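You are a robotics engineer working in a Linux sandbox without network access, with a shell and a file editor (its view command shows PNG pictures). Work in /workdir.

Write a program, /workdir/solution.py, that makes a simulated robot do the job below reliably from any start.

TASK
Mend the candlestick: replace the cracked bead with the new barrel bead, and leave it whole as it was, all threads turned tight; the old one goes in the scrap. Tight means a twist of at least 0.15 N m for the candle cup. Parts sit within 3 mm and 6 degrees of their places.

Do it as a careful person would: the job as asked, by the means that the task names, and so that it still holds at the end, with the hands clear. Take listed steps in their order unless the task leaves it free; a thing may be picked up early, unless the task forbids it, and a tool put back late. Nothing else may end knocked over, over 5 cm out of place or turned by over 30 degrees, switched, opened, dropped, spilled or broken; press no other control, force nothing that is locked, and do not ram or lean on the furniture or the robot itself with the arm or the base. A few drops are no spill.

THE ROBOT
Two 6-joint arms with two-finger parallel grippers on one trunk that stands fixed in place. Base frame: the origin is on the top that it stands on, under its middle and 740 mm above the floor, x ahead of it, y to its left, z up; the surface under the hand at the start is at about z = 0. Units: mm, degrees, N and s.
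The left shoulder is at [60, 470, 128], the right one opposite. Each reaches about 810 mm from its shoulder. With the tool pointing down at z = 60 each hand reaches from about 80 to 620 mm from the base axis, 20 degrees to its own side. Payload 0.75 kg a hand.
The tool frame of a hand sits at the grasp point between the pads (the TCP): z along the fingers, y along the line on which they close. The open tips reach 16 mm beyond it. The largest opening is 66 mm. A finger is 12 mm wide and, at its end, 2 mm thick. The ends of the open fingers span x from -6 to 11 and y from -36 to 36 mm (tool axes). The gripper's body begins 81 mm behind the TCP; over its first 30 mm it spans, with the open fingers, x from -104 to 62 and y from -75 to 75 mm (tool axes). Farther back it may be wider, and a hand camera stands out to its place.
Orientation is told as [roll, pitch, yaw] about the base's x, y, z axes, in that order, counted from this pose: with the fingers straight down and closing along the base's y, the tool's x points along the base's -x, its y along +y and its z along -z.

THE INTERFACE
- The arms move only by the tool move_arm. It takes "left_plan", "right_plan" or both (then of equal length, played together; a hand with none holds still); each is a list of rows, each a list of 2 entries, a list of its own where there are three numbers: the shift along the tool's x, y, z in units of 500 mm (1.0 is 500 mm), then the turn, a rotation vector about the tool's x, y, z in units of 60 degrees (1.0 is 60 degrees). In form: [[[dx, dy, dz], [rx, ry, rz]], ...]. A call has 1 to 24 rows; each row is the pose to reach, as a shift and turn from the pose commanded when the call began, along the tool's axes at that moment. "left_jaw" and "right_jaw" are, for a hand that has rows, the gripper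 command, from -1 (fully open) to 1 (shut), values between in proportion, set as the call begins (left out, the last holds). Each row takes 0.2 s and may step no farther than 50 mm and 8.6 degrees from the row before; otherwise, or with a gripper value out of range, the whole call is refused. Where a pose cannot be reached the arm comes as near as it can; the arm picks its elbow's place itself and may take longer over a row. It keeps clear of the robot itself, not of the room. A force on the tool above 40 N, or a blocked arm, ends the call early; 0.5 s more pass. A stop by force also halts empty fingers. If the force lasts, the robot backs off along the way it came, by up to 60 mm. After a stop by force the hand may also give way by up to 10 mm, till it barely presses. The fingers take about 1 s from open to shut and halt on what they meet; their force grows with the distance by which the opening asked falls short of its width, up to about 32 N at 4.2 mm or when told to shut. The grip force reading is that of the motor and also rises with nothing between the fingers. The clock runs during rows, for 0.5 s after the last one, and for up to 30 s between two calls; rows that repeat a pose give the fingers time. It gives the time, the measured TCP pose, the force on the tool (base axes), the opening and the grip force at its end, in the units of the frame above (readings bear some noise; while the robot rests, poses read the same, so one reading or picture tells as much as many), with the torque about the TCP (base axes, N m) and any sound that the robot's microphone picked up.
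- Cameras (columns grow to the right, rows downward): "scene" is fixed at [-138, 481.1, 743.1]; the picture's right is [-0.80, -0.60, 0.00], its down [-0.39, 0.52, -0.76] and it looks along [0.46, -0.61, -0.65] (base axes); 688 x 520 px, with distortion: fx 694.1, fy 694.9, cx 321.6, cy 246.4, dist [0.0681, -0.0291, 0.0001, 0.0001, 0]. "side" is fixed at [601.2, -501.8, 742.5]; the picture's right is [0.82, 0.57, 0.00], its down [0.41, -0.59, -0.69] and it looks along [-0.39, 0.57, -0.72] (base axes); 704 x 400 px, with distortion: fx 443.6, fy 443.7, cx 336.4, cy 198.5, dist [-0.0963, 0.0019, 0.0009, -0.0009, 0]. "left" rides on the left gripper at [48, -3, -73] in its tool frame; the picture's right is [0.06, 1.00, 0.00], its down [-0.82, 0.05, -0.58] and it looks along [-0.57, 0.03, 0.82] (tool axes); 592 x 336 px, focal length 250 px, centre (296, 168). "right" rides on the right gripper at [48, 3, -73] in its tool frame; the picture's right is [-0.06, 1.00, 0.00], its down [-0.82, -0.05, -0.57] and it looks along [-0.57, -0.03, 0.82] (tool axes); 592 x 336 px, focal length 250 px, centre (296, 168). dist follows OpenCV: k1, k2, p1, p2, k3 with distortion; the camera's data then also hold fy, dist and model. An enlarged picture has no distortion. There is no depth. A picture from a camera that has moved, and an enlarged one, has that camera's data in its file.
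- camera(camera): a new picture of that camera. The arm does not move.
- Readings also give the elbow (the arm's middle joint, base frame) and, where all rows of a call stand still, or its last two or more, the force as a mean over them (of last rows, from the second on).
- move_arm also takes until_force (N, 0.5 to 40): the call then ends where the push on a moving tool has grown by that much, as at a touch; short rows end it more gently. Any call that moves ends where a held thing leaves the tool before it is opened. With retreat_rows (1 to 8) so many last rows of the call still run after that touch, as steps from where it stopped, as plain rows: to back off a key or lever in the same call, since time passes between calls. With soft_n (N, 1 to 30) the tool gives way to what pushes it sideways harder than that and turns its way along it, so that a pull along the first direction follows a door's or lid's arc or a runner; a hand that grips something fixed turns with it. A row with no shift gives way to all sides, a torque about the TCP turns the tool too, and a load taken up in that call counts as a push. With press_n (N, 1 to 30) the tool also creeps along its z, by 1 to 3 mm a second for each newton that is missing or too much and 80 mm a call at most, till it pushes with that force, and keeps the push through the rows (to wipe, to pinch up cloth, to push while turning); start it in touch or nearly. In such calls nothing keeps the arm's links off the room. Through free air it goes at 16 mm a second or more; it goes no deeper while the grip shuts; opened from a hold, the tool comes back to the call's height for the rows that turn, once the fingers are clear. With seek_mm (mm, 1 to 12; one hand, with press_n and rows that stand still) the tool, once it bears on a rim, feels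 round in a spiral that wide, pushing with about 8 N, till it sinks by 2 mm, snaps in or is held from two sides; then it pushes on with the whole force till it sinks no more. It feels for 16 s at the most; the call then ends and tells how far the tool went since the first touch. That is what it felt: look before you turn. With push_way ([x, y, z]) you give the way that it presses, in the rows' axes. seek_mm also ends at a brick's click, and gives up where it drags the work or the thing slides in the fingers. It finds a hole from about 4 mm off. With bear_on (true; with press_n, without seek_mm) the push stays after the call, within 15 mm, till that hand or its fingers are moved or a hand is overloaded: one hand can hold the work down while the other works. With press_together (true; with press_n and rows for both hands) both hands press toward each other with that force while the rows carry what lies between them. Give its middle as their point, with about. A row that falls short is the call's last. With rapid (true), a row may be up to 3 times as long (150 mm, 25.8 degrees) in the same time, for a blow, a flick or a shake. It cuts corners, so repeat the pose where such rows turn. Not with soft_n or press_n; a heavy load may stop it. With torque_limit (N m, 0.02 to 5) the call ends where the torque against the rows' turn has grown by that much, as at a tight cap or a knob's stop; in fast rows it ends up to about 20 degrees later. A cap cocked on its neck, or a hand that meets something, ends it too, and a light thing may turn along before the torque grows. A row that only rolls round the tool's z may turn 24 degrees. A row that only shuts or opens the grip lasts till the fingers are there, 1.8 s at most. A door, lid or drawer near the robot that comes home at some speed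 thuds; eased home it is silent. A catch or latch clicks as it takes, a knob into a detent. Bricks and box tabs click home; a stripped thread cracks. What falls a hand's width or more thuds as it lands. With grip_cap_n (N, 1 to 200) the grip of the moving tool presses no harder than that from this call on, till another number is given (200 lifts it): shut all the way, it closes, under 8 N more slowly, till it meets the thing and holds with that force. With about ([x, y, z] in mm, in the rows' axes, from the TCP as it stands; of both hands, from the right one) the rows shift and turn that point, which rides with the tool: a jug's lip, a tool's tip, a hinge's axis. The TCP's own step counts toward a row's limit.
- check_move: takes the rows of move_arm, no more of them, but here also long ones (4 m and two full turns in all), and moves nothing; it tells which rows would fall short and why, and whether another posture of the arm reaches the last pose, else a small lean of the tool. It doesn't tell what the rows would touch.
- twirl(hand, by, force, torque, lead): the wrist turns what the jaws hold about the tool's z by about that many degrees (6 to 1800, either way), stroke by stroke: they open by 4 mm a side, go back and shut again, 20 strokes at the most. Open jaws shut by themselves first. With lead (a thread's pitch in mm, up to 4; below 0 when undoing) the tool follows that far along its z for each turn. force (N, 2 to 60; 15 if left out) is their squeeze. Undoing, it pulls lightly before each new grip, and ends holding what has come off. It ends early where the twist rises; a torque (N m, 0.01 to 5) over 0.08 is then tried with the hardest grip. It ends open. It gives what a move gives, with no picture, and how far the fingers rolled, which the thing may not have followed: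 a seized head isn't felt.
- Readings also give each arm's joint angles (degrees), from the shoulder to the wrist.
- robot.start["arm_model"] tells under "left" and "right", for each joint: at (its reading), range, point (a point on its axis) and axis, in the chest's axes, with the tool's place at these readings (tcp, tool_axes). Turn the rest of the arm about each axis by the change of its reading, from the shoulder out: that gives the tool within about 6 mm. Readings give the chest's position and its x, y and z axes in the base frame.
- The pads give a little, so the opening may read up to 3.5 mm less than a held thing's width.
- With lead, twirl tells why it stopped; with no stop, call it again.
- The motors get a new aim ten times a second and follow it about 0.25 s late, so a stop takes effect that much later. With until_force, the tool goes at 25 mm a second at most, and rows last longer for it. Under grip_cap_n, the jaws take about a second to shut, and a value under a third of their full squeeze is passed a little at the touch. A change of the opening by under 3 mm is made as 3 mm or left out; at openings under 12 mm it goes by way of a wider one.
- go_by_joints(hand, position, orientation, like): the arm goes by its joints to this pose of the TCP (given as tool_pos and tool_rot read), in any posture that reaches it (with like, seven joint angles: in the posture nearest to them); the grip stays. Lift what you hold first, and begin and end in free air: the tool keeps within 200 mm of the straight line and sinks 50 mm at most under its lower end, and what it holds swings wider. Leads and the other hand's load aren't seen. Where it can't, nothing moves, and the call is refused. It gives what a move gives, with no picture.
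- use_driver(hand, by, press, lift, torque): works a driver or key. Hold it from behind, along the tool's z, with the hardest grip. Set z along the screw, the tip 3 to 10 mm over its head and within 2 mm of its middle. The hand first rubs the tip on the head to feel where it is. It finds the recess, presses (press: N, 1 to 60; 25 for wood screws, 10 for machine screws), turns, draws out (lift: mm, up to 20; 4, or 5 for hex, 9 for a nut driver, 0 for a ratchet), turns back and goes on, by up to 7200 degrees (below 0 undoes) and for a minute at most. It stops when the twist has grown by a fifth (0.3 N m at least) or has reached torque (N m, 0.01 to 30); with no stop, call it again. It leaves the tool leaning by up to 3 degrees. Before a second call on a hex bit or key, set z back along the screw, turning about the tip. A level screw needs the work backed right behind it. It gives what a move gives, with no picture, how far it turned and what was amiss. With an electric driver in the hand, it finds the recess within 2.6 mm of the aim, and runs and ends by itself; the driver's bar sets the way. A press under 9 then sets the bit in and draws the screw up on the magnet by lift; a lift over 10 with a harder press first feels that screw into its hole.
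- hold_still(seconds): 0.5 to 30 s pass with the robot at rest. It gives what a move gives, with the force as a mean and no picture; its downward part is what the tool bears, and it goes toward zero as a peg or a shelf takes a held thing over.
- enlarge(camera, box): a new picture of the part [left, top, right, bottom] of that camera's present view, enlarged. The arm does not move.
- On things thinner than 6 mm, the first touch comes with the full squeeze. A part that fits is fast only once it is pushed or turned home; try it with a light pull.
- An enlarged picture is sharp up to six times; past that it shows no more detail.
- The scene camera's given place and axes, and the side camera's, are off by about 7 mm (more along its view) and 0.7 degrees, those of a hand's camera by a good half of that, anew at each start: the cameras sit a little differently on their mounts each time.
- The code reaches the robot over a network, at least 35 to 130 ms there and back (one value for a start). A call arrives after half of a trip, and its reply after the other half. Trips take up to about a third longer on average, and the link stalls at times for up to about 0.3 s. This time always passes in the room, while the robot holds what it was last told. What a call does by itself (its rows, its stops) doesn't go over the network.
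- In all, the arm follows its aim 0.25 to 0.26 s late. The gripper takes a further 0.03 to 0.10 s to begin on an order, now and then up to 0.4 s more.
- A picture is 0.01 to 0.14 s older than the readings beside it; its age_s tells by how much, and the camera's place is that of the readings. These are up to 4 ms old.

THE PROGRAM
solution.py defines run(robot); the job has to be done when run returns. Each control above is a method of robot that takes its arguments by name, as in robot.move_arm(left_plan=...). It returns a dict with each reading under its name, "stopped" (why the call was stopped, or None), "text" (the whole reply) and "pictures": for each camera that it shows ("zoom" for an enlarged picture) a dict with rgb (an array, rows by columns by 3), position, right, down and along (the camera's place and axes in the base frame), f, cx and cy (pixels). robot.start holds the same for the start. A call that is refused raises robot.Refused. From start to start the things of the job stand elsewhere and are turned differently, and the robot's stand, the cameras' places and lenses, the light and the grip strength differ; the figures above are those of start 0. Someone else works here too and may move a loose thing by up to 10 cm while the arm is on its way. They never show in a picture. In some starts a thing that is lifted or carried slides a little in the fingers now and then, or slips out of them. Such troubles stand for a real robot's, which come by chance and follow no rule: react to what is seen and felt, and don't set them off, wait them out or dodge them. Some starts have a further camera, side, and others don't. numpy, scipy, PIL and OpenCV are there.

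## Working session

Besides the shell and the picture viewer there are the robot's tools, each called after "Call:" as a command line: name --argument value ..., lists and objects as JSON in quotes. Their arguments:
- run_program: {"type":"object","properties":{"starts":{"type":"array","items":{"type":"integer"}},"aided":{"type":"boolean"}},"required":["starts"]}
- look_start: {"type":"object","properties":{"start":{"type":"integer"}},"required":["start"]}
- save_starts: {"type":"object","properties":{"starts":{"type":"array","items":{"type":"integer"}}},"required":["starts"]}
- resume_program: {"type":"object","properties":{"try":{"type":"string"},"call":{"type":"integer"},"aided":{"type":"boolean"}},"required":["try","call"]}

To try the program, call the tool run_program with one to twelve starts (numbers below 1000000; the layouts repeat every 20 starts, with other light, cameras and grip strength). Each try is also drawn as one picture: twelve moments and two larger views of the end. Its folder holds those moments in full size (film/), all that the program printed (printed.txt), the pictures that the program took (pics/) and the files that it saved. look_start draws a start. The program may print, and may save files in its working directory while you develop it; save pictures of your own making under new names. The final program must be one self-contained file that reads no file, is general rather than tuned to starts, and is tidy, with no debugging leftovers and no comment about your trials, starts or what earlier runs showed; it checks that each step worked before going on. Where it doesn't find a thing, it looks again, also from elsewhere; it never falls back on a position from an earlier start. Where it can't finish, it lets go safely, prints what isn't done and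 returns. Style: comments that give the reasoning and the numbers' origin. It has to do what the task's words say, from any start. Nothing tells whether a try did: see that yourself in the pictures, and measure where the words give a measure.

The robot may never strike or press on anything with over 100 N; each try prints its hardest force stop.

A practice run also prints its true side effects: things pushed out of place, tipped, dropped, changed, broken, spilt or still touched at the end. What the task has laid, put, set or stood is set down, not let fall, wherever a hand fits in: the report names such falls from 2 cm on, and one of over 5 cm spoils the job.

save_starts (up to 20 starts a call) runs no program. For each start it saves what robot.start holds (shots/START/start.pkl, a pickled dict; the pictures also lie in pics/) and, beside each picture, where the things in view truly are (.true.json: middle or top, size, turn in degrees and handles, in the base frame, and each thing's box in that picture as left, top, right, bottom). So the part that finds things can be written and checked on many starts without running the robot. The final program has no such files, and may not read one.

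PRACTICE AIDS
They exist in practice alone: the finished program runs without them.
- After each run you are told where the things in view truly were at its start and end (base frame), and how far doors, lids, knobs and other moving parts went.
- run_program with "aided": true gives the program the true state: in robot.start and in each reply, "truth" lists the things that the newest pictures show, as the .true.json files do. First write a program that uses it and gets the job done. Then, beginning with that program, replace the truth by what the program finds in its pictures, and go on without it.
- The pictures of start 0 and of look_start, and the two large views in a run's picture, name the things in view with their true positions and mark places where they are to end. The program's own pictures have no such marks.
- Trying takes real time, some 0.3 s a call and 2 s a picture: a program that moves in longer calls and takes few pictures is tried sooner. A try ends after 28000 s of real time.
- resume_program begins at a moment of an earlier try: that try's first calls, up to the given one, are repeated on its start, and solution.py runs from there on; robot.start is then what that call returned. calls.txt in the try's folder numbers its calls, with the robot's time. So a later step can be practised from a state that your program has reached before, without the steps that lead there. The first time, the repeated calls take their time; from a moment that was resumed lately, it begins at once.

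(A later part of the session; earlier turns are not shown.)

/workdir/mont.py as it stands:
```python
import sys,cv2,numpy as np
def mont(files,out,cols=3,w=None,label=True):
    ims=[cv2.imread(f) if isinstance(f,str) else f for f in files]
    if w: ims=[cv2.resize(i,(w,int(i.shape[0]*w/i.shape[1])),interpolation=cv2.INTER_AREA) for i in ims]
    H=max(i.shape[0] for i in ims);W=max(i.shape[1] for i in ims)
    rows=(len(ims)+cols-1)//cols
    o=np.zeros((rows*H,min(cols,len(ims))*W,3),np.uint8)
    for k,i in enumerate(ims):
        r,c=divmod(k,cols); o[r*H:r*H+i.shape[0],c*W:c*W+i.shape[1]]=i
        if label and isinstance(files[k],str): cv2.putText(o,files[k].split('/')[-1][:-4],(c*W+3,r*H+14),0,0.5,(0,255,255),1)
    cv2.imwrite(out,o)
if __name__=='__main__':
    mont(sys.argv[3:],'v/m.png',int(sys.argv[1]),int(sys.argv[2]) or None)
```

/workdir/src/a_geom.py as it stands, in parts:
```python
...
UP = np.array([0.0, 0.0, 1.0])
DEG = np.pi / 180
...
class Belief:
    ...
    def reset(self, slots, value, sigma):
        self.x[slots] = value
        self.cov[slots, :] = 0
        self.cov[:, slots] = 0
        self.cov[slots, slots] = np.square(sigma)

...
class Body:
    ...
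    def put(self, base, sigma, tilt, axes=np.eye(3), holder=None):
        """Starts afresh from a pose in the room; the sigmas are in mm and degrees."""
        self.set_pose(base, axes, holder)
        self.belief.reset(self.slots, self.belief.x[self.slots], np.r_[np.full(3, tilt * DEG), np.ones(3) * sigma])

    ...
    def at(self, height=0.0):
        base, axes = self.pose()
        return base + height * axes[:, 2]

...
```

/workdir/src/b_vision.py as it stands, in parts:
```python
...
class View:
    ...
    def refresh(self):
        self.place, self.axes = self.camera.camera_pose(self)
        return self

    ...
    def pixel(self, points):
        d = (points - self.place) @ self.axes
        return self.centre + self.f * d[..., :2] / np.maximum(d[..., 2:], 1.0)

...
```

Call:
run_program --starts '[105,106,107,108,109,110,111,112,113,114,115,116]'

```text
start 105: the program ran to its end; ended at 654 s after 432 calls; force stops 0; side effects: none; picture: runs/050_start105/film.png
truly, at the start (base frame, mm): green ball bead middle [355.0, -90.0, 46.0], turned -90.0 degrees; brass spacer middle [355.0, -90.0, 68.0], turned -90.0 degrees; barrel bead middle [278.0, 110.0, 15.0], turned -115.0 degrees; brass spacer middle [355.0, -90.0, 110.0], turned -90.0 degrees; orange ball bead middle [355.0, -90.0, 129.0], turned -90.0 degrees; purple cone bead middle [355.0, -90.0, 153.0], turned -90.0 degrees; drip pan middle [355.0, -90.0, 170.0], turned -90.0 degrees; candle cup middle [355.0, -90.0, 188.0], turned -90.0 degrees; cracked bead middle [355.0, -90.0, 89.0], turned -90.0 degrees; scrap top [415.0, 110.0, 4.0], turned -90.0 degrees; candlestick foot middle [355.0, -90.0, 88.0], turned -90.0 degrees; bead board middle [350.0, -305.0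, 3.0], turned -90.0 degrees; scrap tray middle [415.0, 110.0, 11.0], turned -90.0 degrees; leaflet middle [601.0, -39.0, 133.0], turned -92.0 degrees
truly, at the end (base frame, mm): green ball bead middle [355.0, -90.0, 46.0], turned -90.0 degrees; brass spacer middle [355.0, -90.0, 68.0], turned -90.0 degrees; barrel bead middle [356.0, -89.0, 89.0], turned -133.0 degrees; brass spacer middle [356.0, -89.0, 110.0], turned -93.0 degrees; orange ball bead middle [356.0, -90.0, 129.0], turned -93.0 degrees; purple cone bead middle [356.0, -90.0, 153.0], turned -92.0 degrees; drip pan middle [356.0, -90.0, 170.0], turned -92.0 degrees; candle cup middle [355.0, -90.0, 188.0], turned -109.0 degrees; cracked bead middle [410.0, 113.0, 19.0], turned -14.0 degrees; scrap top [415.0, 110.0, 4.0], turned -90.0 degrees; oval stone middle [243.0, 452.0, 14.0], turned -112.0 degrees; bead board middle [350.0, -305.0, 3.0], turned -90.0 degrees; square stone middle [303.0, 452.0, 13.0], turned -101.0 degrees; square stone middle [243.0, 510.0, 13.0], turned -73.0 degrees; stone board middle [273.0, 510.0, 3.0], turned -90.0 degrees; round stone middle [303.0, 510.0, 14.0], turned -90.0 degrees
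Not done: the candle cup is not tight.

start 106: the program ran to its end; ended at 547 s after 358 calls; force stops 0; side effects: none; picture: runs/050_start106/film.png
truly, at the start (base frame, mm): green ball bead middle [355.0, -90.0, 46.0], turned -90.0 degrees; brass spacer middle [355.0, -90.0, 68.0], turned -90.0 degrees; barrel bead middle [446.0, -115.0, 15.0], turned -84.0 degrees; brass spacer middle [355.0, -90.0, 110.0], turned -90.0 degrees; orange ball bead middle [355.0, -90.0, 129.0], turned -90.0 degrees; purple cone bead middle [355.0, -90.0, 153.0], turned -90.0 degrees; drip pan middle [355.0, -90.0, 170.0], turned -90.0 degrees; candle cup middle [355.0, -90.0, 188.0], turned -90.0 degrees; cracked bead middle [355.0, -90.0, 89.0], turned -90.0 degrees; scrap top [325.0, 150.0, 4.0], turned 43.0 degrees; candlestick foot middle [355.0, -90.0, 88.0], turned -90.0 degrees; scrap tray middle [325.0, 150.0, 11.0], turned 43.0 degrees; bead board middle [350.0, -305.0, 3.0], turned -90.0 degrees; leaflet middle [601.0, -87.0, 133.0], turned -94.0 degrees
truly, at the end (base frame, mm): green ball bead middle [355.0, -90.0, 46.0], turned -90.0 degrees; brass spacer middle [355.0, -90.0, 68.0], turned -90.0 degrees; barrel bead middle [355.0, -90.0, 89.0], turned -85.0 degrees; brass spacer middle [355.0, -89.0, 110.0], turned -96.0 degrees; orange ball bead middle [356.0, -90.0, 130.0], turned -91.0 degrees; purple cone bead middle [355.0, -89.0, 153.0], turned -91.0 degrees; drip pan middle [356.0, -90.0, 170.0], turned -91.0 degrees; candle cup middle [380.0, -202.0, 20.0], turned 55.0 degrees; cracked bead middle [325.0, 149.0, 19.0], turned -96.0 degrees; scrap top [325.0, 150.0, 4.0], turned 43.0 degrees; oval stone middle [243.0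, 452.0, 14.0], turned -112.0 degrees; bead board middle [350.0, -305.0, 3.0], turned -90.0 degrees; square stone middle [303.0, 452.0, 13.0], turned -101.0 degrees; scrap tray middle [325.0, 150.0, 11.0], turned 43.0 degrees; stone board middle [273.0, 510.0, 3.0], turned -90.0 degrees; round stone middle [303.0, 510.0, 14.0], turned -90.0 degrees
Setback in "put on the spacer": the spacer is not where it was
Setback in "put on the candle cup": the right arm was stopped: stopped in row 5 (right hand): the held thing left the tool; the commanded pose is now the measured one
Giving up: the candle cup lies where no hand can take it.
Not done: the stick is not whole; the candle cup is not tight; the work is not checked.

start 107: the program ran to its end; ended at 891 s after 570 calls; force stops 0; side effects: none; picture: runs/050_start107/film.png
truly, at the start (base frame, mm): green ball bead middle [355.0, -140.0, 46.0], turned -90.0 degrees; brass spacer middle [355.0, -140.0, 68.0], turned -90.0 degrees; barrel bead middle [204.0, 17.0, 15.0], turned -54.0 degrees; brass spacer middle [355.0, -140.0, 110.0], turned -90.0 degrees; orange ball bead middle [355.0, -140.0, 129.0], turned -90.0 degrees; purple cone bead middle [355.0, -140.0, 153.0], turned -90.0 degrees; drip pan middle [355.0, -140.0, 170.0], turned -90.0 degrees; candle cup middle [355.0, -140.0, 188.0], turned -90.0 degrees; cracked bead middle [355.0, -140.0, 89.0], turned -90.0 degrees; scrap top [415.0, 60.0, 4.0], turned -90.0 degrees; candlestick foot middle [355.0, -140.0, 88.0], turned -90.0 degrees; round stone middle [303.0, 460.0, 14.0], turned -90.0 degrees; square stone middle [243.0, 460.0, 13.0], turned -73.0 degrees; square stone middle [303.0, 402.0, 13.0], turned -101.0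 degrees; stone board middle [273.0, 460.0, 3.0], turned -90.0 degrees; oval stone middle [243.0, 402.0, 14.0], turned -112.0 degrees
truly, at the end (base frame, mm): green ball bead middle [324.0, -128.0, 46.0], turned 110.0 degrees; brass spacer middle [324.0, -128.0, 68.0], turned 110.0 degrees; barrel bead middle [323.0, -128.0, 89.0], turned 120.0 degrees; brass spacer middle [323.0, -128.0, 110.0], turned 110.0 degrees; orange ball bead middle [323.0, -128.0, 129.0], turned 110.0 degrees; purple cone bead middle [323.0, -128.0, 153.0], turned 109.0 degrees; drip pan middle [324.0, -128.0, 170.0], turned 109.0 degrees; candle cup middle [324.0, -128.0, 187.0], turned 35.0 degrees; cracked bead middle [409.0, 62.0, 19.0], turned -131.0 degrees; scrap top [415.0, 60.0, 4.0], turned -90.0 degrees; oval stone middle [243.0, 402.0, 14.0], turned -112.0 degrees; square stone middle [303.0, 402.0, 13.0], turned -101.0 degrees; square stone middle [243.0, 460.0, 13.0], turned -73.0 degrees; bead board middle [350.0, -355.0, 3.0], turned -90.0 degrees; stone board middle [273.0, 460.0, 3.0], turned -90.0 degrees; round stone middle [303.0, 460.0, 14.0], turned -90.0 degrees
Setback in "screw the candle cup tight": the cup is tight but not down on the pan
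Setback in "screw the candle cup tight": the right arm was stopped: stopped in row 11 (right hand): the held thing left the tool; the commanded pose is now the measured one
Setback in "screw the candle cup tight": the right arm was stopped: stopped in row 9 (right hand): the held thing left the tool; the commanded pose is now the measured one
Setback in "screw the candle cup tight": the right arm was stopped: stopped in row 8 (right hand): the held thing left the tool; the commanded pose is now the measured one
Setback in "screw the candle cup tight": the right arm was stopped: stopped in row 7 (right hand): the held thing left the tool; the commanded pose is now the measured one
Setback in "screw the candle cup tight": the right arm was stopped: stopped in row 9 (right hand): the held thing left the tool; the commanded pose is now the measured one
Setback in "screw the candle cup tight": the right arm was stopped: stopped in row 12 (right hand): the held thing left the tool; the commanded pose is now the measured one
Setback in "screw the candle cup tight": the right arm was stopped: stopped in row 9 (right hand): the held thing left the tool; the commanded pose is now the measured one
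Giving up: could not screw the candle cup tight.
Not done: the candle cup is not tight; the work is not checked.

start 108: the program ran to its end; ended at 633 s after 440 calls; force stops 0; side effects: none; picture: runs/050_start108/film.png
truly, at the start (base frame, mm): green ball bead middle [355.0, -90.0, 46.0], turned -90.0 degrees; brass spacer middle [355.0, -90.0, 68.0], turned -90.0 degrees; barrel bead middle [413.0, 24.0, 15.0], turned -178.0 degrees; brass spacer middle [355.0, -90.0, 110.0], turned -90.0 degrees; orange ball bead middle [355.0, -90.0, 129.0], turned -90.0 degrees; purple cone bead middle [355.0, -90.0, 153.0], turned -90.0 degrees; drip pan middle [355.0, -90.0, 170.0], turned -90.0 degrees; candle cup middle [355.0, -90.0, 188.0], turned -90.0 degrees; cracked bead middle [355.0, -90.0, 89.0], turned -90.0 degrees; scrap top [244.0, 80.0, 4.0], turned 93.0 degrees; scrap tray middle [244.0, 80.0, 11.0], turned 93.0 degrees; candlestick foot middle [355.0, -90.0, 88.0], turned -90.0 degrees; bead board middle [350.0, -305.0, 3.0], turned -90.0 degrees; leaflet middle [590.0, -26.0, 133.0], turned -88.0 degrees
truly, at the end (base frame, mm): green ball bead middle [355.0, -90.0, 46.0], turned -90.0 degrees; brass spacer middle [355.0, -90.0, 68.0], turned -90.0 degrees; barrel bead middle [356.0, -90.0, 89.0], turned -94.0 degrees; brass spacer middle [355.0, -89.0, 110.0], turned -93.0 degrees; orange ball bead middle [356.0, -89.0, 129.0], turned -91.0 degrees; purple cone bead middle [355.0, -89.0, 153.0], turned -95.0 degrees; drip pan middle [356.0, -90.0, 170.0], turned -91.0 degrees; candle cup middle [355.0, -90.0, 188.0], turned -123.0 degrees; cracked bead middle [244.0, 80.0, 19.0], turned -131.0 degrees;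 scrap top [244.0, 80.0, 4.0], turned 93.0 degrees; oval stone middle [243.0, 452.0, 14.0], turned -112.0 degrees; bead board middle [350.0, -305.0, 3.0], turned -90.0 degrees; square stone middle [303.0, 452.0, 13.0], turned -101.0 degrees; square stone middle [243.0, 510.0, 13.0], turned -73.0 degrees; stone board middle [273.0, 510.0, 3.0], turned -90.0 degrees; round stone middle [303.0, 510.0, 14.0], turned -90.0 degrees
Setback in "put on the new bead": the new bead is not where it was
Not done: the candle cup is not tight.

start 109: the program ran to its end; ended at 854 s after 570 calls; force stops 0; side effects: candle foot was pushed out of place; picture: runs/050_start109/film.png
truly, at the start (base frame, mm): green ball bead middle [305.0, -90.0, 46.0], turned -90.0 degrees; brass spacer middle [305.0, -90.0, 68.0], turned -90.0 degrees; barrel bead middle [202.0, 162.0, 15.0], turned 70.0 degrees; brass spacer middle [305.0, -90.0, 110.0], turned -90.0 degrees; orange ball bead middle [305.0, -90.0, 129.0], turned -90.0 degrees; purple cone bead middle [305.0, -90.0, 153.0], turned -90.0 degrees; drip pan middle [305.0, -90.0, 170.0], turned -90.0 degrees; candle cup middle [305.0, -90.0, 188.0], turned -90.0 degrees; cracked bead middle [305.0, -90.0, 89.0], turned -90.0 degrees; scrap top [365.0, 110.0, 4.0], turned -90.0 degrees; candlestick foot middle [305.0, -90.0, 88.0], turned -90.0 degrees; scrap tray middle [365.0, 110.0, 11.0], turned -90.0 degrees; bead board middle [300.0, -305.0, 3.0], turned -90.0 degrees; leaflet middle [552.0, -106.0, 133.0], turned -87.0 degrees
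truly, at the end (base frame, mm): green ball bead middle [275.0, -137.0, 46.0], turned 121.0 degrees; brass spacer middle [275.0, -137.0, 68.0], turned 121.0 degrees; barrel bead middle [275.0, -137.0, 89.0], turned -100.0 degrees; brass spacer middle [276.0, -137.0, 110.0], turned 121.0 degrees; orange ball bead middle [275.0, -138.0, 129.0], turned 120.0 degrees; purple cone bead middle [275.0, -138.0, 153.0], turned 120.0 degrees; drip pan middle [276.0, -137.0, 170.0], turned 121.0 degrees; candle cup middle [275.0, -137.0, 187.0], turned 68.0 degrees; cracked bead middle [363.0, 111.0, 19.0], turned -135.0 degrees; scrap top [365.0, 110.0, 4.0], turned -90.0 degrees; bead board middle [300.0, -305.0, 3.0], turned -90.0 degrees; oval stone middle [193.0, 452.0, 14.0], turned -112.0 degrees; square stone middle [253.0, 452.0, 13.0], turned -101.0 degrees; candlestick foot middle [275.0, -137.0, 88.0], turned 121.0 degrees; square stone middle [193.0, 510.0, 13.0], turned -73.0 degrees; round stone middle [253.0, 510.0, 14.0], turned -90.0 degrees
Setback in "screw the candle cup tight": the cup is tight but not down on the pan
Setback in "screw the candle cup tight": the right arm was stopped: stopped in row 11 (right hand): the held thing left the tool; the commanded pose is now the measured one
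Setback in "screw the candle cup tight": the right arm was stopped: stopped in row 15 (right hand): the held thing left the tool; the commanded pose is now the measured one
Setback in "screw the candle cup tight": the right arm was stopped: stopped in row 8 (right hand): the held thing left the tool; the commanded pose is now the measured one
Setback in "screw the candle cup tight": the right arm was stopped: stopped in row 10 (right hand): the held thing left the tool; the commanded pose is now the measured one
Setback in "screw the candle cup tight": the right arm was stopped: stopped in row 8 (right hand): the held thing left the tool; the commanded pose is now the measured one
Setback in "screw the candle cup tight": the right arm was stopped: stopped in row 6 (right hand): the held thing left the tool; the commanded pose is now the measured one
Setback in "screw the candle cup tight": the right arm was stopped: stopped in row 12 (right hand): the held thing left the tool; the commanded pose is now the measured one
Giving up: could not screw the candle cup tight.
Not done: the candle cup is not tight; the work is not checked.

start 110: the program ran to its end; ended at 660 s after 449 calls; force stops 0; side effects: none; picture: runs/050_start110/film.png
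truly, at the start (base frame, mm): green ball bead middle [355.0, -140.0, 46.0], turned -90.0 degrees; brass spacer middle [355.0, -140.0, 68.0], turned -90.0 degrees; barrel bead middle [222.0, -88.0, 15.0], turned -7.0 degrees; brass spacer middle [355.0, -140.0, 110.0], turned -90.0 degrees; orange ball bead middle [355.0, -140.0, 129.0], turned -90.0 degrees; purple cone bead middle [355.0, -140.0, 153.0], turned -90.0 degrees; drip pan middle [355.0, -140.0, 170.0], turned -90.0 degrees; candle cup middle [355.0, -140.0, 188.0], turned -90.0 degrees; cracked bead middle [355.0, -140.0, 89.0], turned -90.0 degrees; scrap top [415.0, 60.0, 4.0], turned -90.0 degrees; round stone middle [303.0, 460.0, 14.0], turned -90.0 degrees; square stone middle [243.0, 460.0, 13.0], turned -73.0 degrees; square stone middle [303.0, 402.0, 13.0], turned -101.0 degrees; stone board middle [273.0, 460.0, 3.0], turned -90.0 degrees; oval stone middle [243.0, 402.0, 14.0], turned -112.0 degrees; bead board middle [350.0, -355.0, 3.0], turned -90.0 degrees
truly, at the end (base frame, mm): green ball bead middle [355.0, -140.0, 46.0], turned -90.0 degrees; brass spacer middle [355.0, -140.0, 68.0], turned -90.0 degrees; barrel bead middle [356.0, -139.0, 89.0], turned -27.0 degrees; brass spacer middle [356.0, -139.0, 110.0], turned -42.0 degrees; orange ball bead middle [356.0, -139.0, 129.0], turned -98.0 degrees; purple cone bead middle [355.0, -140.0, 153.0], turned -91.0 degrees; drip pan middle [355.0, -139.0, 170.0], turned -95.0 degrees; candle cup middle [355.0, -140.0, 188.0], turned -153.0 degrees; cracked bead middle [415.0, 59.0, 19.0], turned -142.0 degrees; scrap top [415.0, 60.0, 4.0], turned -90.0 degrees; oval stone middle [243.0, 402.0, 14.0], turned -112.0 degrees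; square stone middle [303.0, 402.0, 13.0], turned -101.0 degrees; square stone middle [243.0, 460.0, 13.0], turned -73.0 degrees; bead board middle [350.0, -355.0, 3.0], turned -90.0 degrees; stone board middle [273.0, 460.0, 3.0], turned -90.0 degrees; round stone middle [303.0, 460.0, 14.0], turned -90.0 degrees
Setback in "put on the spacer": the spacer is not where it was
The candlestick is mended.

start 111: the program ran to its end; ended at 1037 s after 622 calls; force stops 0; side effects: none; picture: runs/050_start111/film.png
truly, at the start (base frame, mm): green ball bead middle [355.0, 10.0, 46.0], turned -90.0 degrees; brass spacer middle [355.0, 10.0, 68.0], turned -90.0 degrees; barrel bead middle [331.0, 137.0, 15.0], turned 151.0 degrees; brass spacer middle [355.0, 10.0, 110.0], turned -90.0 degrees; orange ball bead middle [355.0, 10.0, 129.0], turned -90.0 degrees; purple cone bead middle [355.0, 10.0, 153.0], turned -90.0 degrees; drip pan middle [355.0, 10.0, 170.0], turned -90.0 degrees; candle cup middle [355.0, 10.0, 188.0], turned -90.0 degrees; cracked bead middle [355.0, 10.0, 89.0], turned -90.0 degrees; scrap top [190.0, 149.0, 4.0], turned -78.0 degrees; scrap tray middle [190.0, 149.0, 11.0], turned -78.0 degrees; candlestick foot middle [355.0, 10.0, 88.0], turned -90.0 degrees; bead board middle [350.0, -205.0, 3.0], turned -90.0 degrees; leaflet middle [594.0, 31.0, 133.0], turned -93.0 degrees; square stone middle [303.0, 552.0, 13.0], turned -101.0 degrees; oval stone middle [243.0, 552.0, 14.0], turned -112.0 degrees
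truly, at the end (base frame, mm): green ball bead middle [356.0, 11.0, 46.0], turned -90.0 degrees; brass spacer middle [356.0, 11.0, 68.0], turned -90.0 degrees; barrel bead middle [357.0, 11.0, 89.0], turned 163.0 degrees; brass spacer middle [356.0, 12.0, 110.0], turned -90.0 degrees; orange ball bead middle [357.0, 12.0, 129.0], turned -90.0 degrees; purple cone bead middle [356.0, 11.0, 153.0], turned -90.0 degrees; drip pan middle [357.0, 11.0, 170.0], turned -150.0 degrees; candle cup middle [356.0, 11.0, 188.0], turned 148.0 degrees; cracked bead middle [186.0, 148.0, 19.0], turned -129.0 degrees; scrap top [190.0, 149.0, 4.0], turned -78.0 degrees; scrap tray middle [190.0, 149.0, 11.0], turned -78.0 degrees; bead board middle [353.0, -210.0, 3.0], turned -90.0 degrees; oval stone middle [243.0, 552.0, 14.0], turned -112.0 degrees; square stone middle [303.0, 552.0, 13.0], turned -101.0 degrees; stone board middle [273.0, 610.0, 3.0], turned -90.0 degrees; round stone middle [303.0, 610.0, 14.0], turned -90.0 degrees
Setback in "put on the spacer": the right arm was stopped: stopped in row 6 (right hand): the held thing left the tool; the commanded pose is now the measured one
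The candlestick is mended.

start 112: the program ran to its end; ended at 677 s after 464 calls; force stops 0; side effects: none; picture: runs/050_start112/film.png
truly, at the start (base frame, mm): green ball bead middle [355.0, -90.0, 46.0], turned -90.0 degrees; brass spacer middle [355.0, -90.0, 68.0], turned -90.0 degrees; barrel bead middle [321.0, 113.0, 15.0], turned -103.0 degrees; brass spacer middle [355.0, -90.0, 110.0], turned -90.0 degrees; orange ball bead middle [355.0, -90.0, 129.0], turned -90.0 degrees; purple cone bead middle [355.0, -90.0, 153.0], turned -90.0 degrees; drip pan middle [355.0, -90.0, 170.0], turned -90.0 degrees; candle cup middle [355.0, -90.0, 188.0], turned -90.0 degrees; cracked bead middle [355.0, -90.0, 89.0], turned -90.0 degrees; scrap top [415.0, 110.0, 4.0], turned -90.0 degrees; candlestick foot middle [355.0, -90.0, 88.0], turned -90.0 degrees; bead board middle [350.0, -305.0, 3.0], turned -90.0 degrees; scrap tray middle [415.0, 110.0, 11.0], turned -90.0 degrees; leaflet middle [604.0, -127.0, 133.0], turned -87.0 degrees
truly, at the end (base frame, mm): green ball bead middle [355.0, -90.0, 46.0], turned -90.0 degrees; brass spacer middle [355.0, -90.0, 68.0], turned -90.0 degrees; barrel bead middle [356.0, -90.0, 89.0], turned -117.0 degrees; brass spacer middle [356.0, -89.0, 110.0], turned -92.0 degrees; orange ball bead middle [355.0, -89.0, 129.0], turned -92.0 degrees; purple cone bead middle [355.0, -89.0, 153.0], turned -80.0 degrees; drip pan middle [356.0, -90.0, 170.0], turned -92.0 degrees; candle cup middle [355.0, -90.0, 188.0], turned -149.0 degrees; cracked bead middle [415.0, 109.0, 19.0], turned -124.0 degrees; scrap top [415.0, 107.0, 4.0], turned -90.0 degrees; oval stone middle [243.0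, 452.0, 14.0], turned -112.0 degrees; bead board middle [350.0, -305.0, 3.0], turned -90.0 degrees; square stone middle [303.0, 452.0, 13.0], turned -101.0 degrees; square stone middle [243.0, 510.0, 13.0], turned -73.0 degrees; stone board middle [273.0, 510.0, 3.0], turned -90.0 degrees; round stone middle [303.0, 510.0, 14.0], turned -90.0 degrees
Setback in "put on the purple bead": the purple bead is not where it was
The candlestick is mended.

start 113: the program ran to its end; ended at 601 s after 412 calls; force stops 0; side effects: none; picture: runs/050_start113/film.png
truly, at the start (base frame, mm): green ball bead middle [355.0, -90.0, 46.0], turned -90.0 degrees; brass spacer middle [355.0, -90.0, 68.0], turned -90.0 degrees; barrel bead middle [264.0, -100.0, 15.0], turned -124.0 degrees; brass spacer middle [355.0, -90.0, 110.0], turned -90.0 degrees; orange ball bead middle [355.0, -90.0, 129.0], turned -90.0 degrees; purple cone bead middle [355.0, -90.0, 153.0], turned -90.0 degrees; drip pan middle [355.0, -90.0, 170.0], turned -90.0 degrees; candle cup middle [355.0, -90.0, 188.0], turned -90.0 degrees; cracked bead middle [355.0, -90.0, 89.0], turned -90.0 degrees; scrap top [196.0, 71.0, 4.0], turned -94.0 degrees; square stone middle [303.0, 452.0, 13.0], turned -101.0 degrees; round stone middle [303.0, 510.0, 14.0], turned -90.0 degrees; oval stone middle [243.0, 452.0, 14.0], turned -112.0 degrees; square stone middle [243.0, 510.0, 13.0], turned -73.0 degrees; bead board middle [350.0, -305.0, 3.0], turned -90.0 degrees; stone board middle [273.0, 510.0, 3.0], turned -90.0 degrees
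truly, at the end (base frame, mm): green ball bead middle [355.0, -90.0, 46.0], turned -90.0 degrees; brass spacer middle [355.0, -90.0, 68.0], turned -91.0 degrees; barrel bead middle [355.0, -90.0, 89.0], turned -94.0 degrees; brass spacer middle [355.0, -90.0, 110.0], turned -92.0 degrees; orange ball bead middle [356.0, -90.0, 129.0], turned -91.0 degrees; purple cone bead middle [356.0, -90.0, 153.0], turned -92.0 degrees; drip pan middle [355.0, -90.0, 170.0], turned -93.0 degrees; candle cup middle [355.0, -90.0, 188.0], turned -120.0 degrees; cracked bead middle [192.0, 68.0, 19.0], turned -126.0 degrees; scrap top [196.0, 71.0, 4.0], turned -94.0 degrees; oval stone middle [243.0, 452.0, 14.0], turned -112.0 degrees; bead board middle [350.0, -305.0, 3.0], turned -90.0 degrees; square stone middle [303.0, 452.0, 13.0], turned -101.0 degrees; scrap tray middle [196.0, 71.0, 11.0], turned -94.0 degrees; stone board middle [273.0, 510.0, 3.0], turned -90.0 degrees; round stone middle [303.0, 510.0, 14.0], turned -90.0 degrees
The candlestick is mended.

start 114: the program ran to its end; ended at 997 s after 592 calls; force stops 0; side effects: none; picture: runs/050_start114/film.png
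truly, at the start (base frame, mm): green ball bead middle [355.0, 10.0, 46.0], turned -90.0 degrees; brass spacer middle [355.0, 10.0, 68.0], turned -90.0 degrees; barrel bead middle [221.0, 190.0, 15.0], turned 93.0 degrees; brass spacer middle [355.0, 10.0, 110.0], turned -90.0 degrees; orange ball bead middle [355.0, 10.0, 129.0], turned -90.0 degrees; purple cone bead middle [355.0, 10.0, 153.0], turned -90.0 degrees; drip pan middle [355.0, 10.0, 170.0], turned -90.0 degrees; candle cup middle [355.0, 10.0, 188.0], turned -90.0 degrees; cracked bead middle [355.0, 10.0, 89.0], turned -90.0 degrees; scrap top [386.0, 175.0, 4.0], turned 178.0 degrees; scrap tray middle [386.0, 175.0, 11.0], turned 178.0 degrees; candlestick foot middle [355.0, 10.0, 88.0], turned -90.0 degrees; leaflet middle [592.0, 15.0, 133.0], turned -90.0 degrees; bead board middle [350.0, -205.0, 3.0], turned -90.0 degrees
truly, at the end (base frame, mm): green ball bead middle [356.0, 13.0, 46.0], turned -91.0 degrees; brass spacer middle [356.0, 13.0, 68.0], turned -91.0 degrees; barrel bead middle [356.0, 13.0, 89.0], turned 71.0 degrees; brass spacer middle [356.0, 14.0, 110.0], turned -92.0 degrees; orange ball bead middle [356.0, 13.0, 129.0], turned -91.0 degrees; purple cone bead middle [356.0, 13.0, 153.0], turned -92.0 degrees; drip pan middle [355.0, 13.0, 170.0], turned -125.0 degrees; candle cup middle [356.0, 13.0, 188.0], turned 148.0 degrees; cracked bead middle [383.0, 174.0, 19.0], turned -84.0 degrees; scrap top [386.0, 175.0, 4.0], turned 178.0 degrees; bead board middle [350.0, -205.0, 3.0], turned -90.0 degrees; scrap tray middle [386.0, 175.0, 11.0], turned 178.0 degrees; oval stone middle [243.0, 552.0, 14.0], turned -112.0 degrees; square stone middle [303.0, 552.0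, 13.0], turned -101.0 degrees; square stone middle [243.0, 610.0, 13.0], turned -73.0 degrees; stone board middle [273.0, 610.0, 3.0], turned -90.0 degrees
Setback in "take off the drip pan": the right arm was stopped: stopped in row 7 (right hand): the held thing left the tool; the commanded pose is now the measured one
The candlestick is mended.

start 115: the program ran to its end; ended at 589 s after 402 calls; force stops 0; side effects: none; picture: runs/050_start115/film.png
truly, at the start (base frame, mm): green ball bead middle [355.0, -140.0, 46.0], turned -90.0 degrees; brass spacer middle [355.0, -140.0, 68.0], turned -90.0 degrees; barrel bead middle [219.0, 74.0, 15.0], turned 5.0 degrees; brass spacer middle [355.0, -140.0, 110.0], turned -90.0 degrees; orange ball bead middle [355.0, -140.0, 129.0], turned -90.0 degrees; purple cone bead middle [355.0, -140.0, 153.0], turned -90.0 degrees; drip pan middle [355.0, -140.0, 170.0], turned -90.0 degrees; candle cup middle [355.0, -140.0, 188.0], turned -90.0 degrees; cracked bead middle [355.0, -140.0, 89.0], turned -90.0 degrees; scrap top [325.0, 106.0, 4.0], turned 8.0 degrees; scrap tray middle [325.0, 106.0, 11.0], turned 8.0 degrees; candlestick foot middle [355.0, -140.0, 88.0], turned -90.0 degrees; bead board middle [350.0, -355.0, 3.0], turned -90.0 degrees; leaflet middle [586.0, -109.0, 133.0], turned -91.0 degrees
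truly, at the end (base frame, mm): green ball bead middle [355.0, -140.0, 46.0], turned -90.0 degrees; brass spacer middle [355.0, -140.0, 68.0], turned -90.0 degrees; barrel bead middle [356.0, -140.0, 89.0], turned -21.0 degrees; brass spacer middle [356.0, -139.0, 110.0], turned -91.0 degrees; orange ball bead middle [356.0, -140.0, 129.0], turned -98.0 degrees; purple cone bead middle [356.0, -140.0, 153.0], turned -91.0 degrees; drip pan middle [356.0, -140.0, 170.0], turned -91.0 degrees; candle cup middle [355.0, -140.0, 188.0], turned -123.0 degrees; cracked bead middle [325.0, 108.0, 19.0], turned -32.0 degrees; scrap top [325.0, 106.0, 4.0], turned 8.0 degrees; oval stone middle [243.0, 402.0, 14.0], turned -112.0 degrees; square stone middle [303.0, 402.0, 13.0], turned -101.0 degrees; square stone middle [243.0, 460.0, 13.0], turned -73.0 degrees; bead board middle [350.0, -355.0, 3.0], turned -90.0 degrees; stone board middle [273.0, 460.0, 3.0], turned -90.0 degrees; round stone middle [303.0, 460.0, 14.0], turned -90.0 degrees
The candlestick is mended.

start 116: the program ran to its end; ended at 661 s after 446 calls; force stops 0; side effects: none; picture: runs/050_start116/film.png
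truly, at the start (base frame, mm): green ball bead middle [305.0, -140.0, 46.0], turned -90.0 degrees; brass spacer middle [305.0, -140.0, 68.0], turned -90.0 degrees; barrel bead middle [374.0, -94.0, 15.0], turned 59.0 degrees; brass spacer middle [305.0, -140.0, 110.0], turned -90.0 degrees; orange ball bead middle [305.0, -140.0, 129.0], turned -90.0 degrees; purple cone bead middle [305.0, -140.0, 153.0], turned -90.0 degrees; drip pan middle [305.0, -140.0, 170.0], turned -90.0 degrees; candle cup middle [305.0, -140.0, 188.0], turned -90.0 degrees; cracked bead middle [305.0, -140.0, 89.0], turned -90.0 degrees; scrap top [198.0, 12.0, 4.0], turned 171.0 degrees; round stone middle [253.0, 460.0, 14.0], turned -90.0 degrees; square stone middle [253.0, 402.0, 13.0], turned -101.0 degrees; jewel box lid middle [375.0, 460.0, 23.0], turned -90.0 degrees; square stone middle [193.0, 460.0, 13.0], turned -73.0 degrees; bead board middle [300.0, -355.0, 3.0], turned -90.0 degrees; stone board middle [223.0, 460.0, 3.0], turned -90.0 degrees
truly, at the end (base frame, mm): green ball bead middle [305.0, -140.0, 46.0], turned -90.0 degrees; brass spacer middle [305.0, -140.0, 68.0], turned -90.0 degrees; barrel bead middle [306.0, -140.0, 89.0], turned -169.0 degrees; brass spacer middle [306.0, -139.0, 110.0], turned -92.0 degrees; orange ball bead middle [306.0, -140.0, 129.0], turned -92.0 degrees; purple cone bead middle [306.0, -140.0, 153.0], turned -90.0 degrees; drip pan middle [305.0, -139.0, 170.0], turned -92.0 degrees; candle cup middle [305.0, -140.0, 188.0], turned -134.0 degrees; cracked bead middle [192.0, 14.0, 19.0], turned -69.0 degrees; scrap top [198.0, 12.0, 4.0], turned 170.0 degrees; oval stone middle [193.0, 402.0, 14.0], turned -112.0 degrees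; bead board middle [300.0, -355.0, 3.0], turned -90.0 degrees; square stone middle [253.0, 402.0, 13.0], turned -101.0 degrees; square stone middle [193.0, 460.0, 13.0], turned -73.0 degrees; round stone middle [253.0, 460.0, 14.0], turned -90.0 degrees; stone board middle [223.0, 460.0, 3.0], turned -90.0 degrees
The candlestick is mended.
```

```bash
cd /workdir; for s in 105 108; do tail -22 runs/050_start$s/calls.txt | cut -c1-150; done; ls runs/050_start107/pics/*.png | tail -70 | xargs -n1 basename | tr '\n' ' '
```

```text
411 632.9 s move_arm
412 633.8 s move_arm
413 634.8 s move_arm
414 635.8 s move_arm
415 636.8 s move_arm
416 637.5 s move_arm
417 639.1 s move_arm
418 641.1 s move_arm
419 643.3 s move_arm
420 643.4 s enlarge
421 646.8 s move_arm
422 646.9 s enlarge
423 649.6 s move_arm
424 649.7 s enlarge
425 649.8 s enlarge
426 649.9 s enlarge
427 650.3 s enlarge
428 650.4 s enlarge
429 650.5 s enlarge
430 651.3 s move_arm
431 653.5 s move_arm
432 654.3 s move_arm
419 613.4 s move_arm
420 614.4 s move_arm
421 615.4 s move_arm
422 616.3 s move_arm
423 617.3 s move_arm
424 618.0 s move_arm
425 619.0 s move_arm
426 620.9 s move_arm
427 623.1 s move_arm
428 623.1 s enlarge
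429 626.4 s move_arm
430 626.4 s enlarge
431 629.2 s move_arm
432 629.3 s enlarge
433 629.3 s enlarge
434 629.4 s enlarge
435 629.7 s enlarge
436 629.7 s enlarge
437 629.8 s enlarge
438 630.6 s move_arm
439 632.5 s move_arm
440 633.3 s move_arm
329_zoom.png 334_zoom.png 336_zoom.png 337_zoom.png 341_zoom.png 342_zoom.png 346_zoom.png 347_zoom.png 351_zoom.png 357_zoom.png 359_zoom.png 360_zoom.png 364_zoom.png 365_zoom.png 367_zoom.png 368_zoom.png 371_zoom.png 375_zoom.png 383_zoom.png 392_zoom.png 401_zoom.png 410_zoom.png 444_zoom.png 449_zoom.png 450_zoom.png 451_zoom.png 452_zoom.png 456_zoom.png 460_zoom.png 472_zoom.png 473_zoom.png 474_zoom.png 475_zoom.png 479_zoom.png 483_zoom.png 495_zoom.png 496_zoom.png 497_zoom.png 498_zoom.png 502_zoom.png 506_zoom.png 518_zoom.png 519_zoom.png 520_zoom.png 521_zoom.png 525_zoom.png 529_zoom.png 541_zoom.png 542_zoom.png 543_zoom.png 544_zoom.png 548_zoom.png 552_zoom.png 564_zoom.png 565_zoom.png 566_zoom.png 567_zoom.png 571_zoom.png 575_zoom.png 583_zoom.png 596_zoom.png 597_zoom.png 598_zoom.png 599_zoom.png 603_zoom.png 607_zoom.png 619_zoom.png 620_zoom.png 621_zoom.png 622_zoom.png 
```

```bash
cd /workdir && ls runs/050_start105/pics/*.png | tail -10 | xargs -n1 basename | tr '\n' ' '; echo; ls runs/050_start108/pics/*.png | tail -10 | xargs -n1 basename | tr '\n' ' '; python3 - <<'E'
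import glob,cv2,numpy as np
fs=[sorted(glob.glob('/workdir/runs/050_start%d/pics/*.png'%s))[-8] for s in (105,108,110,113)]+['/workdir/runs/050_start107/pics/444_zoom.png']
print(fs)
ims=[cv2.imread(f) for f in fs]; print([i.shape for i in ims])
ims=[cv2.resize(i[:,196:396],None,fx=1.8,fy=1.8,interpolation=cv2.INTER_CUBIC)[::-1,::-1] for i in ims]
cv2.imwrite('/workdir/v/m.png',np.hstack(ims))
E
```

```text
426_zoom.png 435_zoom.png 468_zoom.png 470_zoom.png 473_zoom.png 474_zoom.png 475_zoom.png 476_zoom.png 477_zoom.png 478_zoom.png 
432_zoom.png 441_zoom.png 474_zoom.png 477_zoom.png 479_zoom.png 480_zoom.png 481_zoom.png 482_zoom.png 483_zoom.png 484_zoom.png ['/workdir/runs/050_start105/pics/468_zoom.png', '/workdir/runs/050_start108/pics/474_zoom.png', '/workdir/runs/050_start110/pics/483_zoom.png', '/workdir/runs/050_start113/pics/446_zoom.png', '/workdir/runs/050_start107/pics/444_zoom.png']
[(336, 592, 3), (336, 592, 3), (336, 592, 3), (336, 592, 3), (336, 592, 3)]
```

View /workdir/v/m.png

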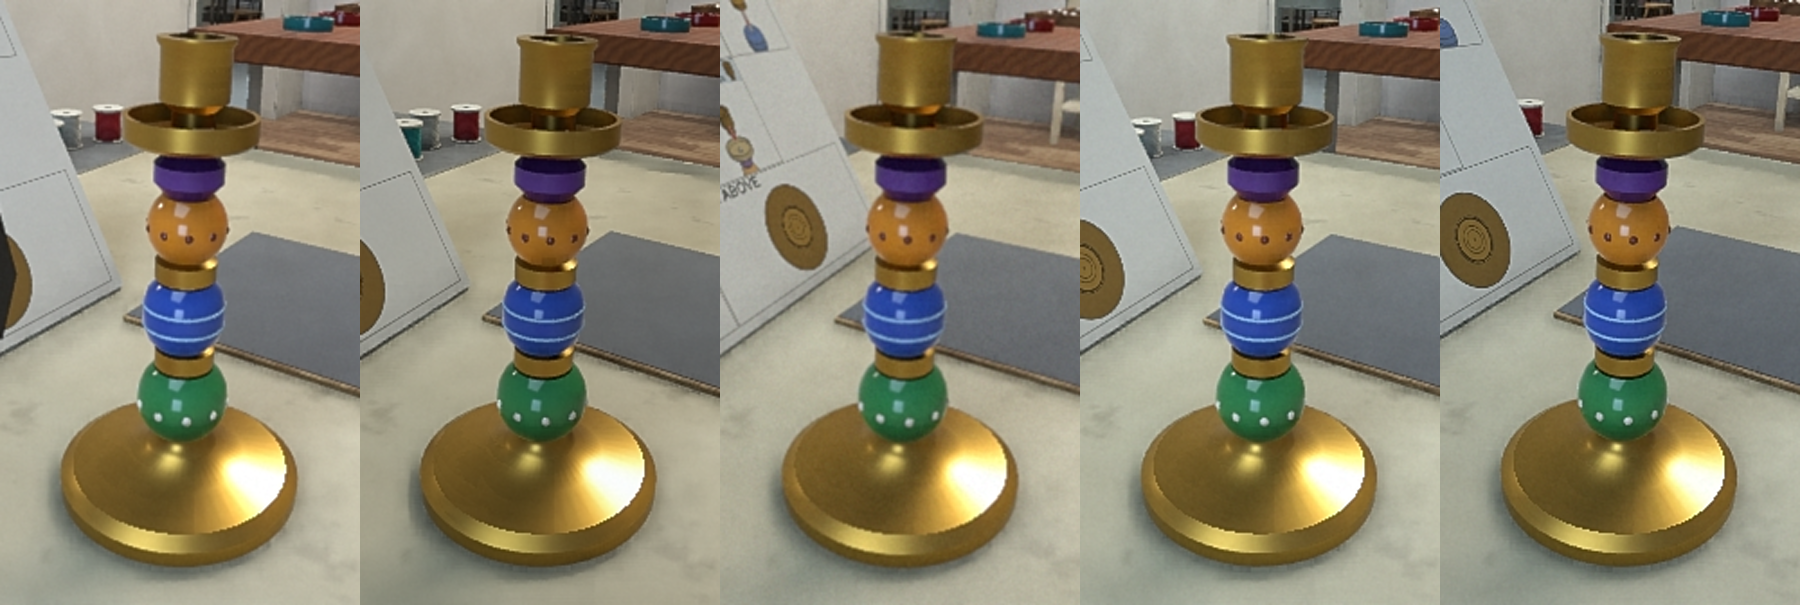

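```bash
cd /workdir && cat > t35.py <<'E'
# measure the rise from a saved picture alone
import ev,glob,json,sys,os,re,cv2,numpy as np
G=ev.G; G['note']=lambda *a:None; UP=G['UP']; DEG=G['DEG']
def load(f):
    p=json.load(open(f[:-4]+'.json')); p['rgb']=cv2.imread(f)[:,:,::-1]; return p
def setup(run,f,xy,rise,cam=None):
    B=G['Belief'](); c=G['FixedCamera'](B,'c'); B.reset(c.slots,0,[3*DEG]*3+[9]*3)
    if cam: G['balanced'](load(run+'/pics/000_%s.png'%cam),c)
    st=G['Body'](B,'stick',[('foot',0),('rod',0),('green',30),('spacer',62)]); st.put(np.array([*xy,0.]),[.01]*3,.02)
    parts=[]
    for sh,seat in (('barrel',74),('spacer',104),('orange',116),('purple',143),('pan',163),('cup',168+rise)):
        b=G['Body'](B,sh,[(sh,0)]); b.put(st.at(seat),[.5,.5,.2] if sh!='cup' else [.3,.3,.4],.3,holder=st); parts.append(b)
    v=G['View'](load(f),c)
    sh=G['fit'](B,[v],[st],[st]+parts,[]); 
    return B,st,parts,v,sh
def draw(v,bodies,k=3):
    v.refresh(); im=cv2.resize(np.clip(v.rgb[:,:,::-1],0,255).astype(np.uint8),None,fx=k,fy=k,interpolation=cv2.INTER_CUBIC)
    for _,pc,p,n in G['outlines'](v,bodies,[]):
        off,good,_=G['find_edges'](v,p,n,pc.colour,3); 
        for q,nn,g,o in zip(v.pixel(p),n,good,off):
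            cv2.circle(im,tuple((q*k).astype(int).tolist()),1,(255,0,255),-1)
            if g: cv2.circle(im,tuple(((q+nn*o)*k).astype(int).tolist()),1,(0,255,0),-1)
    return im
if __name__=='__main__':
  ims=[]
  for s,n,xy in ((105,468,(355,-90)),(108,474,(355,-90)),(110,483,(355,-140)),(113,446,(355,-90)),(107,444,(355,-140))):
    run='runs/050_start%d'%s; B,st,parts,v,sh=setup(run,run+'/pics/%d_zoom.png'%n,xy,0,'left'); cup=parts[-1]
    cup.put(st.at(168),[.3,.3,1.8],.3,holder=st); im=draw(v,[st]+parts,5); uv=v.pixel(cup.at(15))*5
    ims.append(im[int(uv[1])-180:int(uv[1])+180,int(uv[0])-230:int(uv[0])+230][::-1,::-1])
    s2=G['fit'](B,[v],[st,cup],[st]+parts,[]); print(s,round(sh,2),round(s2,2),cup.at()-st.at(168))
  cv2.imwrite('v/m.png',np.vstack([np.hstack(ims[:3]),np.hstack(ims[3:]+[ims[0]*0])]))
E
python3 t35.py
```

```text
105 0.86 0.71 [-0.2 -0.2  1.6]
108 0.85 0.68 [-0.2 -0.1  1.8]
110 0.9 0.81 [-0.1 -0.0 -0.3]
113 0.89 0.85 [-0.1 -0.0 -0.2]
107 0.83 0.69 [-0.3 -0.2  2.7]
```

View /workdir/v/m.png

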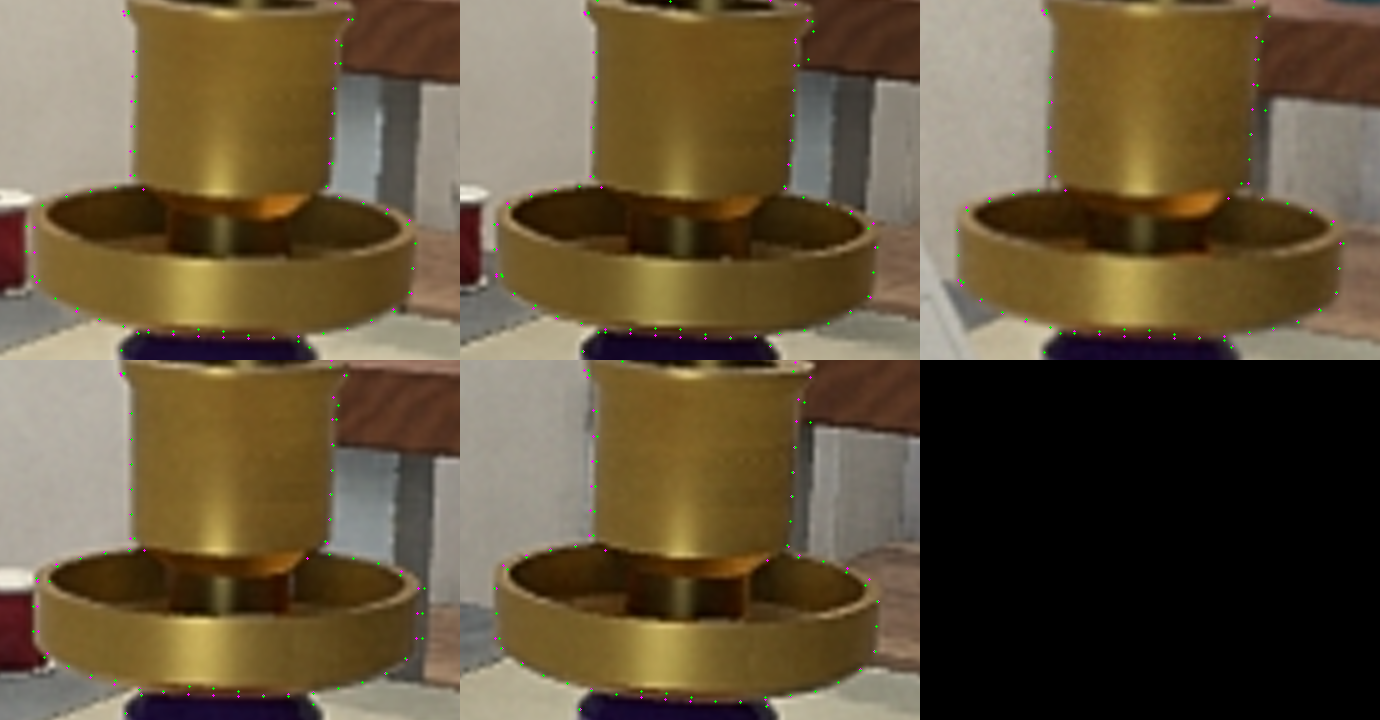

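```bash
cd /workdir && tail -32 runs/050_start106/calls.txt | tr '\n' ';'; ls runs/050_start106/pics/*.png | tail -20 | xargs -n1 basename | tr '\n' ' '; python3 mont.py 4 450 $(ls runs/050_start106/pics/*.png | tail -12)
```

```text
327 496.7 s move_arm;328 498.1 s move_arm;329 498.1 s enlarge;330 500.0 s move_arm;331 501.6 s move_arm;332 502.7 s move_arm;333 504.9 s move_arm;334 505.0 s enlarge;335 507.2 s move_arm;336 508.0 s go_by_joints;337 508.7 s move_arm;338 510.1 s move_arm;339 513.3 s move_arm;340 516.1 s move_arm;341 516.2 s enlarge;342 516.2 s enlarge;343 516.3 s enlarge;344 516.4 s enlarge;345 517.2 s camera;346 517.3 s camera;347 517.4 s camera;348 517.4 s camera;349 517.6 s enlarge;350 517.7 s enlarge;351 519.5 s move_arm;352 522.8 s move_arm;353 522.8 s enlarge;354 522.9 s enlarge;355 541.5 s move_arm;356 544.7 s move_arm;357 545.5 s move_arm;358 547.3 s move_arm;359_zoom.png 360_zoom.png 363_zoom.png 364_zoom.png 368_zoom.png 369_zoom.png 372_zoom.png 378_zoom.png 385_zoom.png 386_zoom.png 387_zoom.png 388_zoom.png 389_scene.png 390_side.png 391_left.png 392_right.png 393_zoom.png 394_zoom.png 397_zoom.png 398_zoom.png 
```

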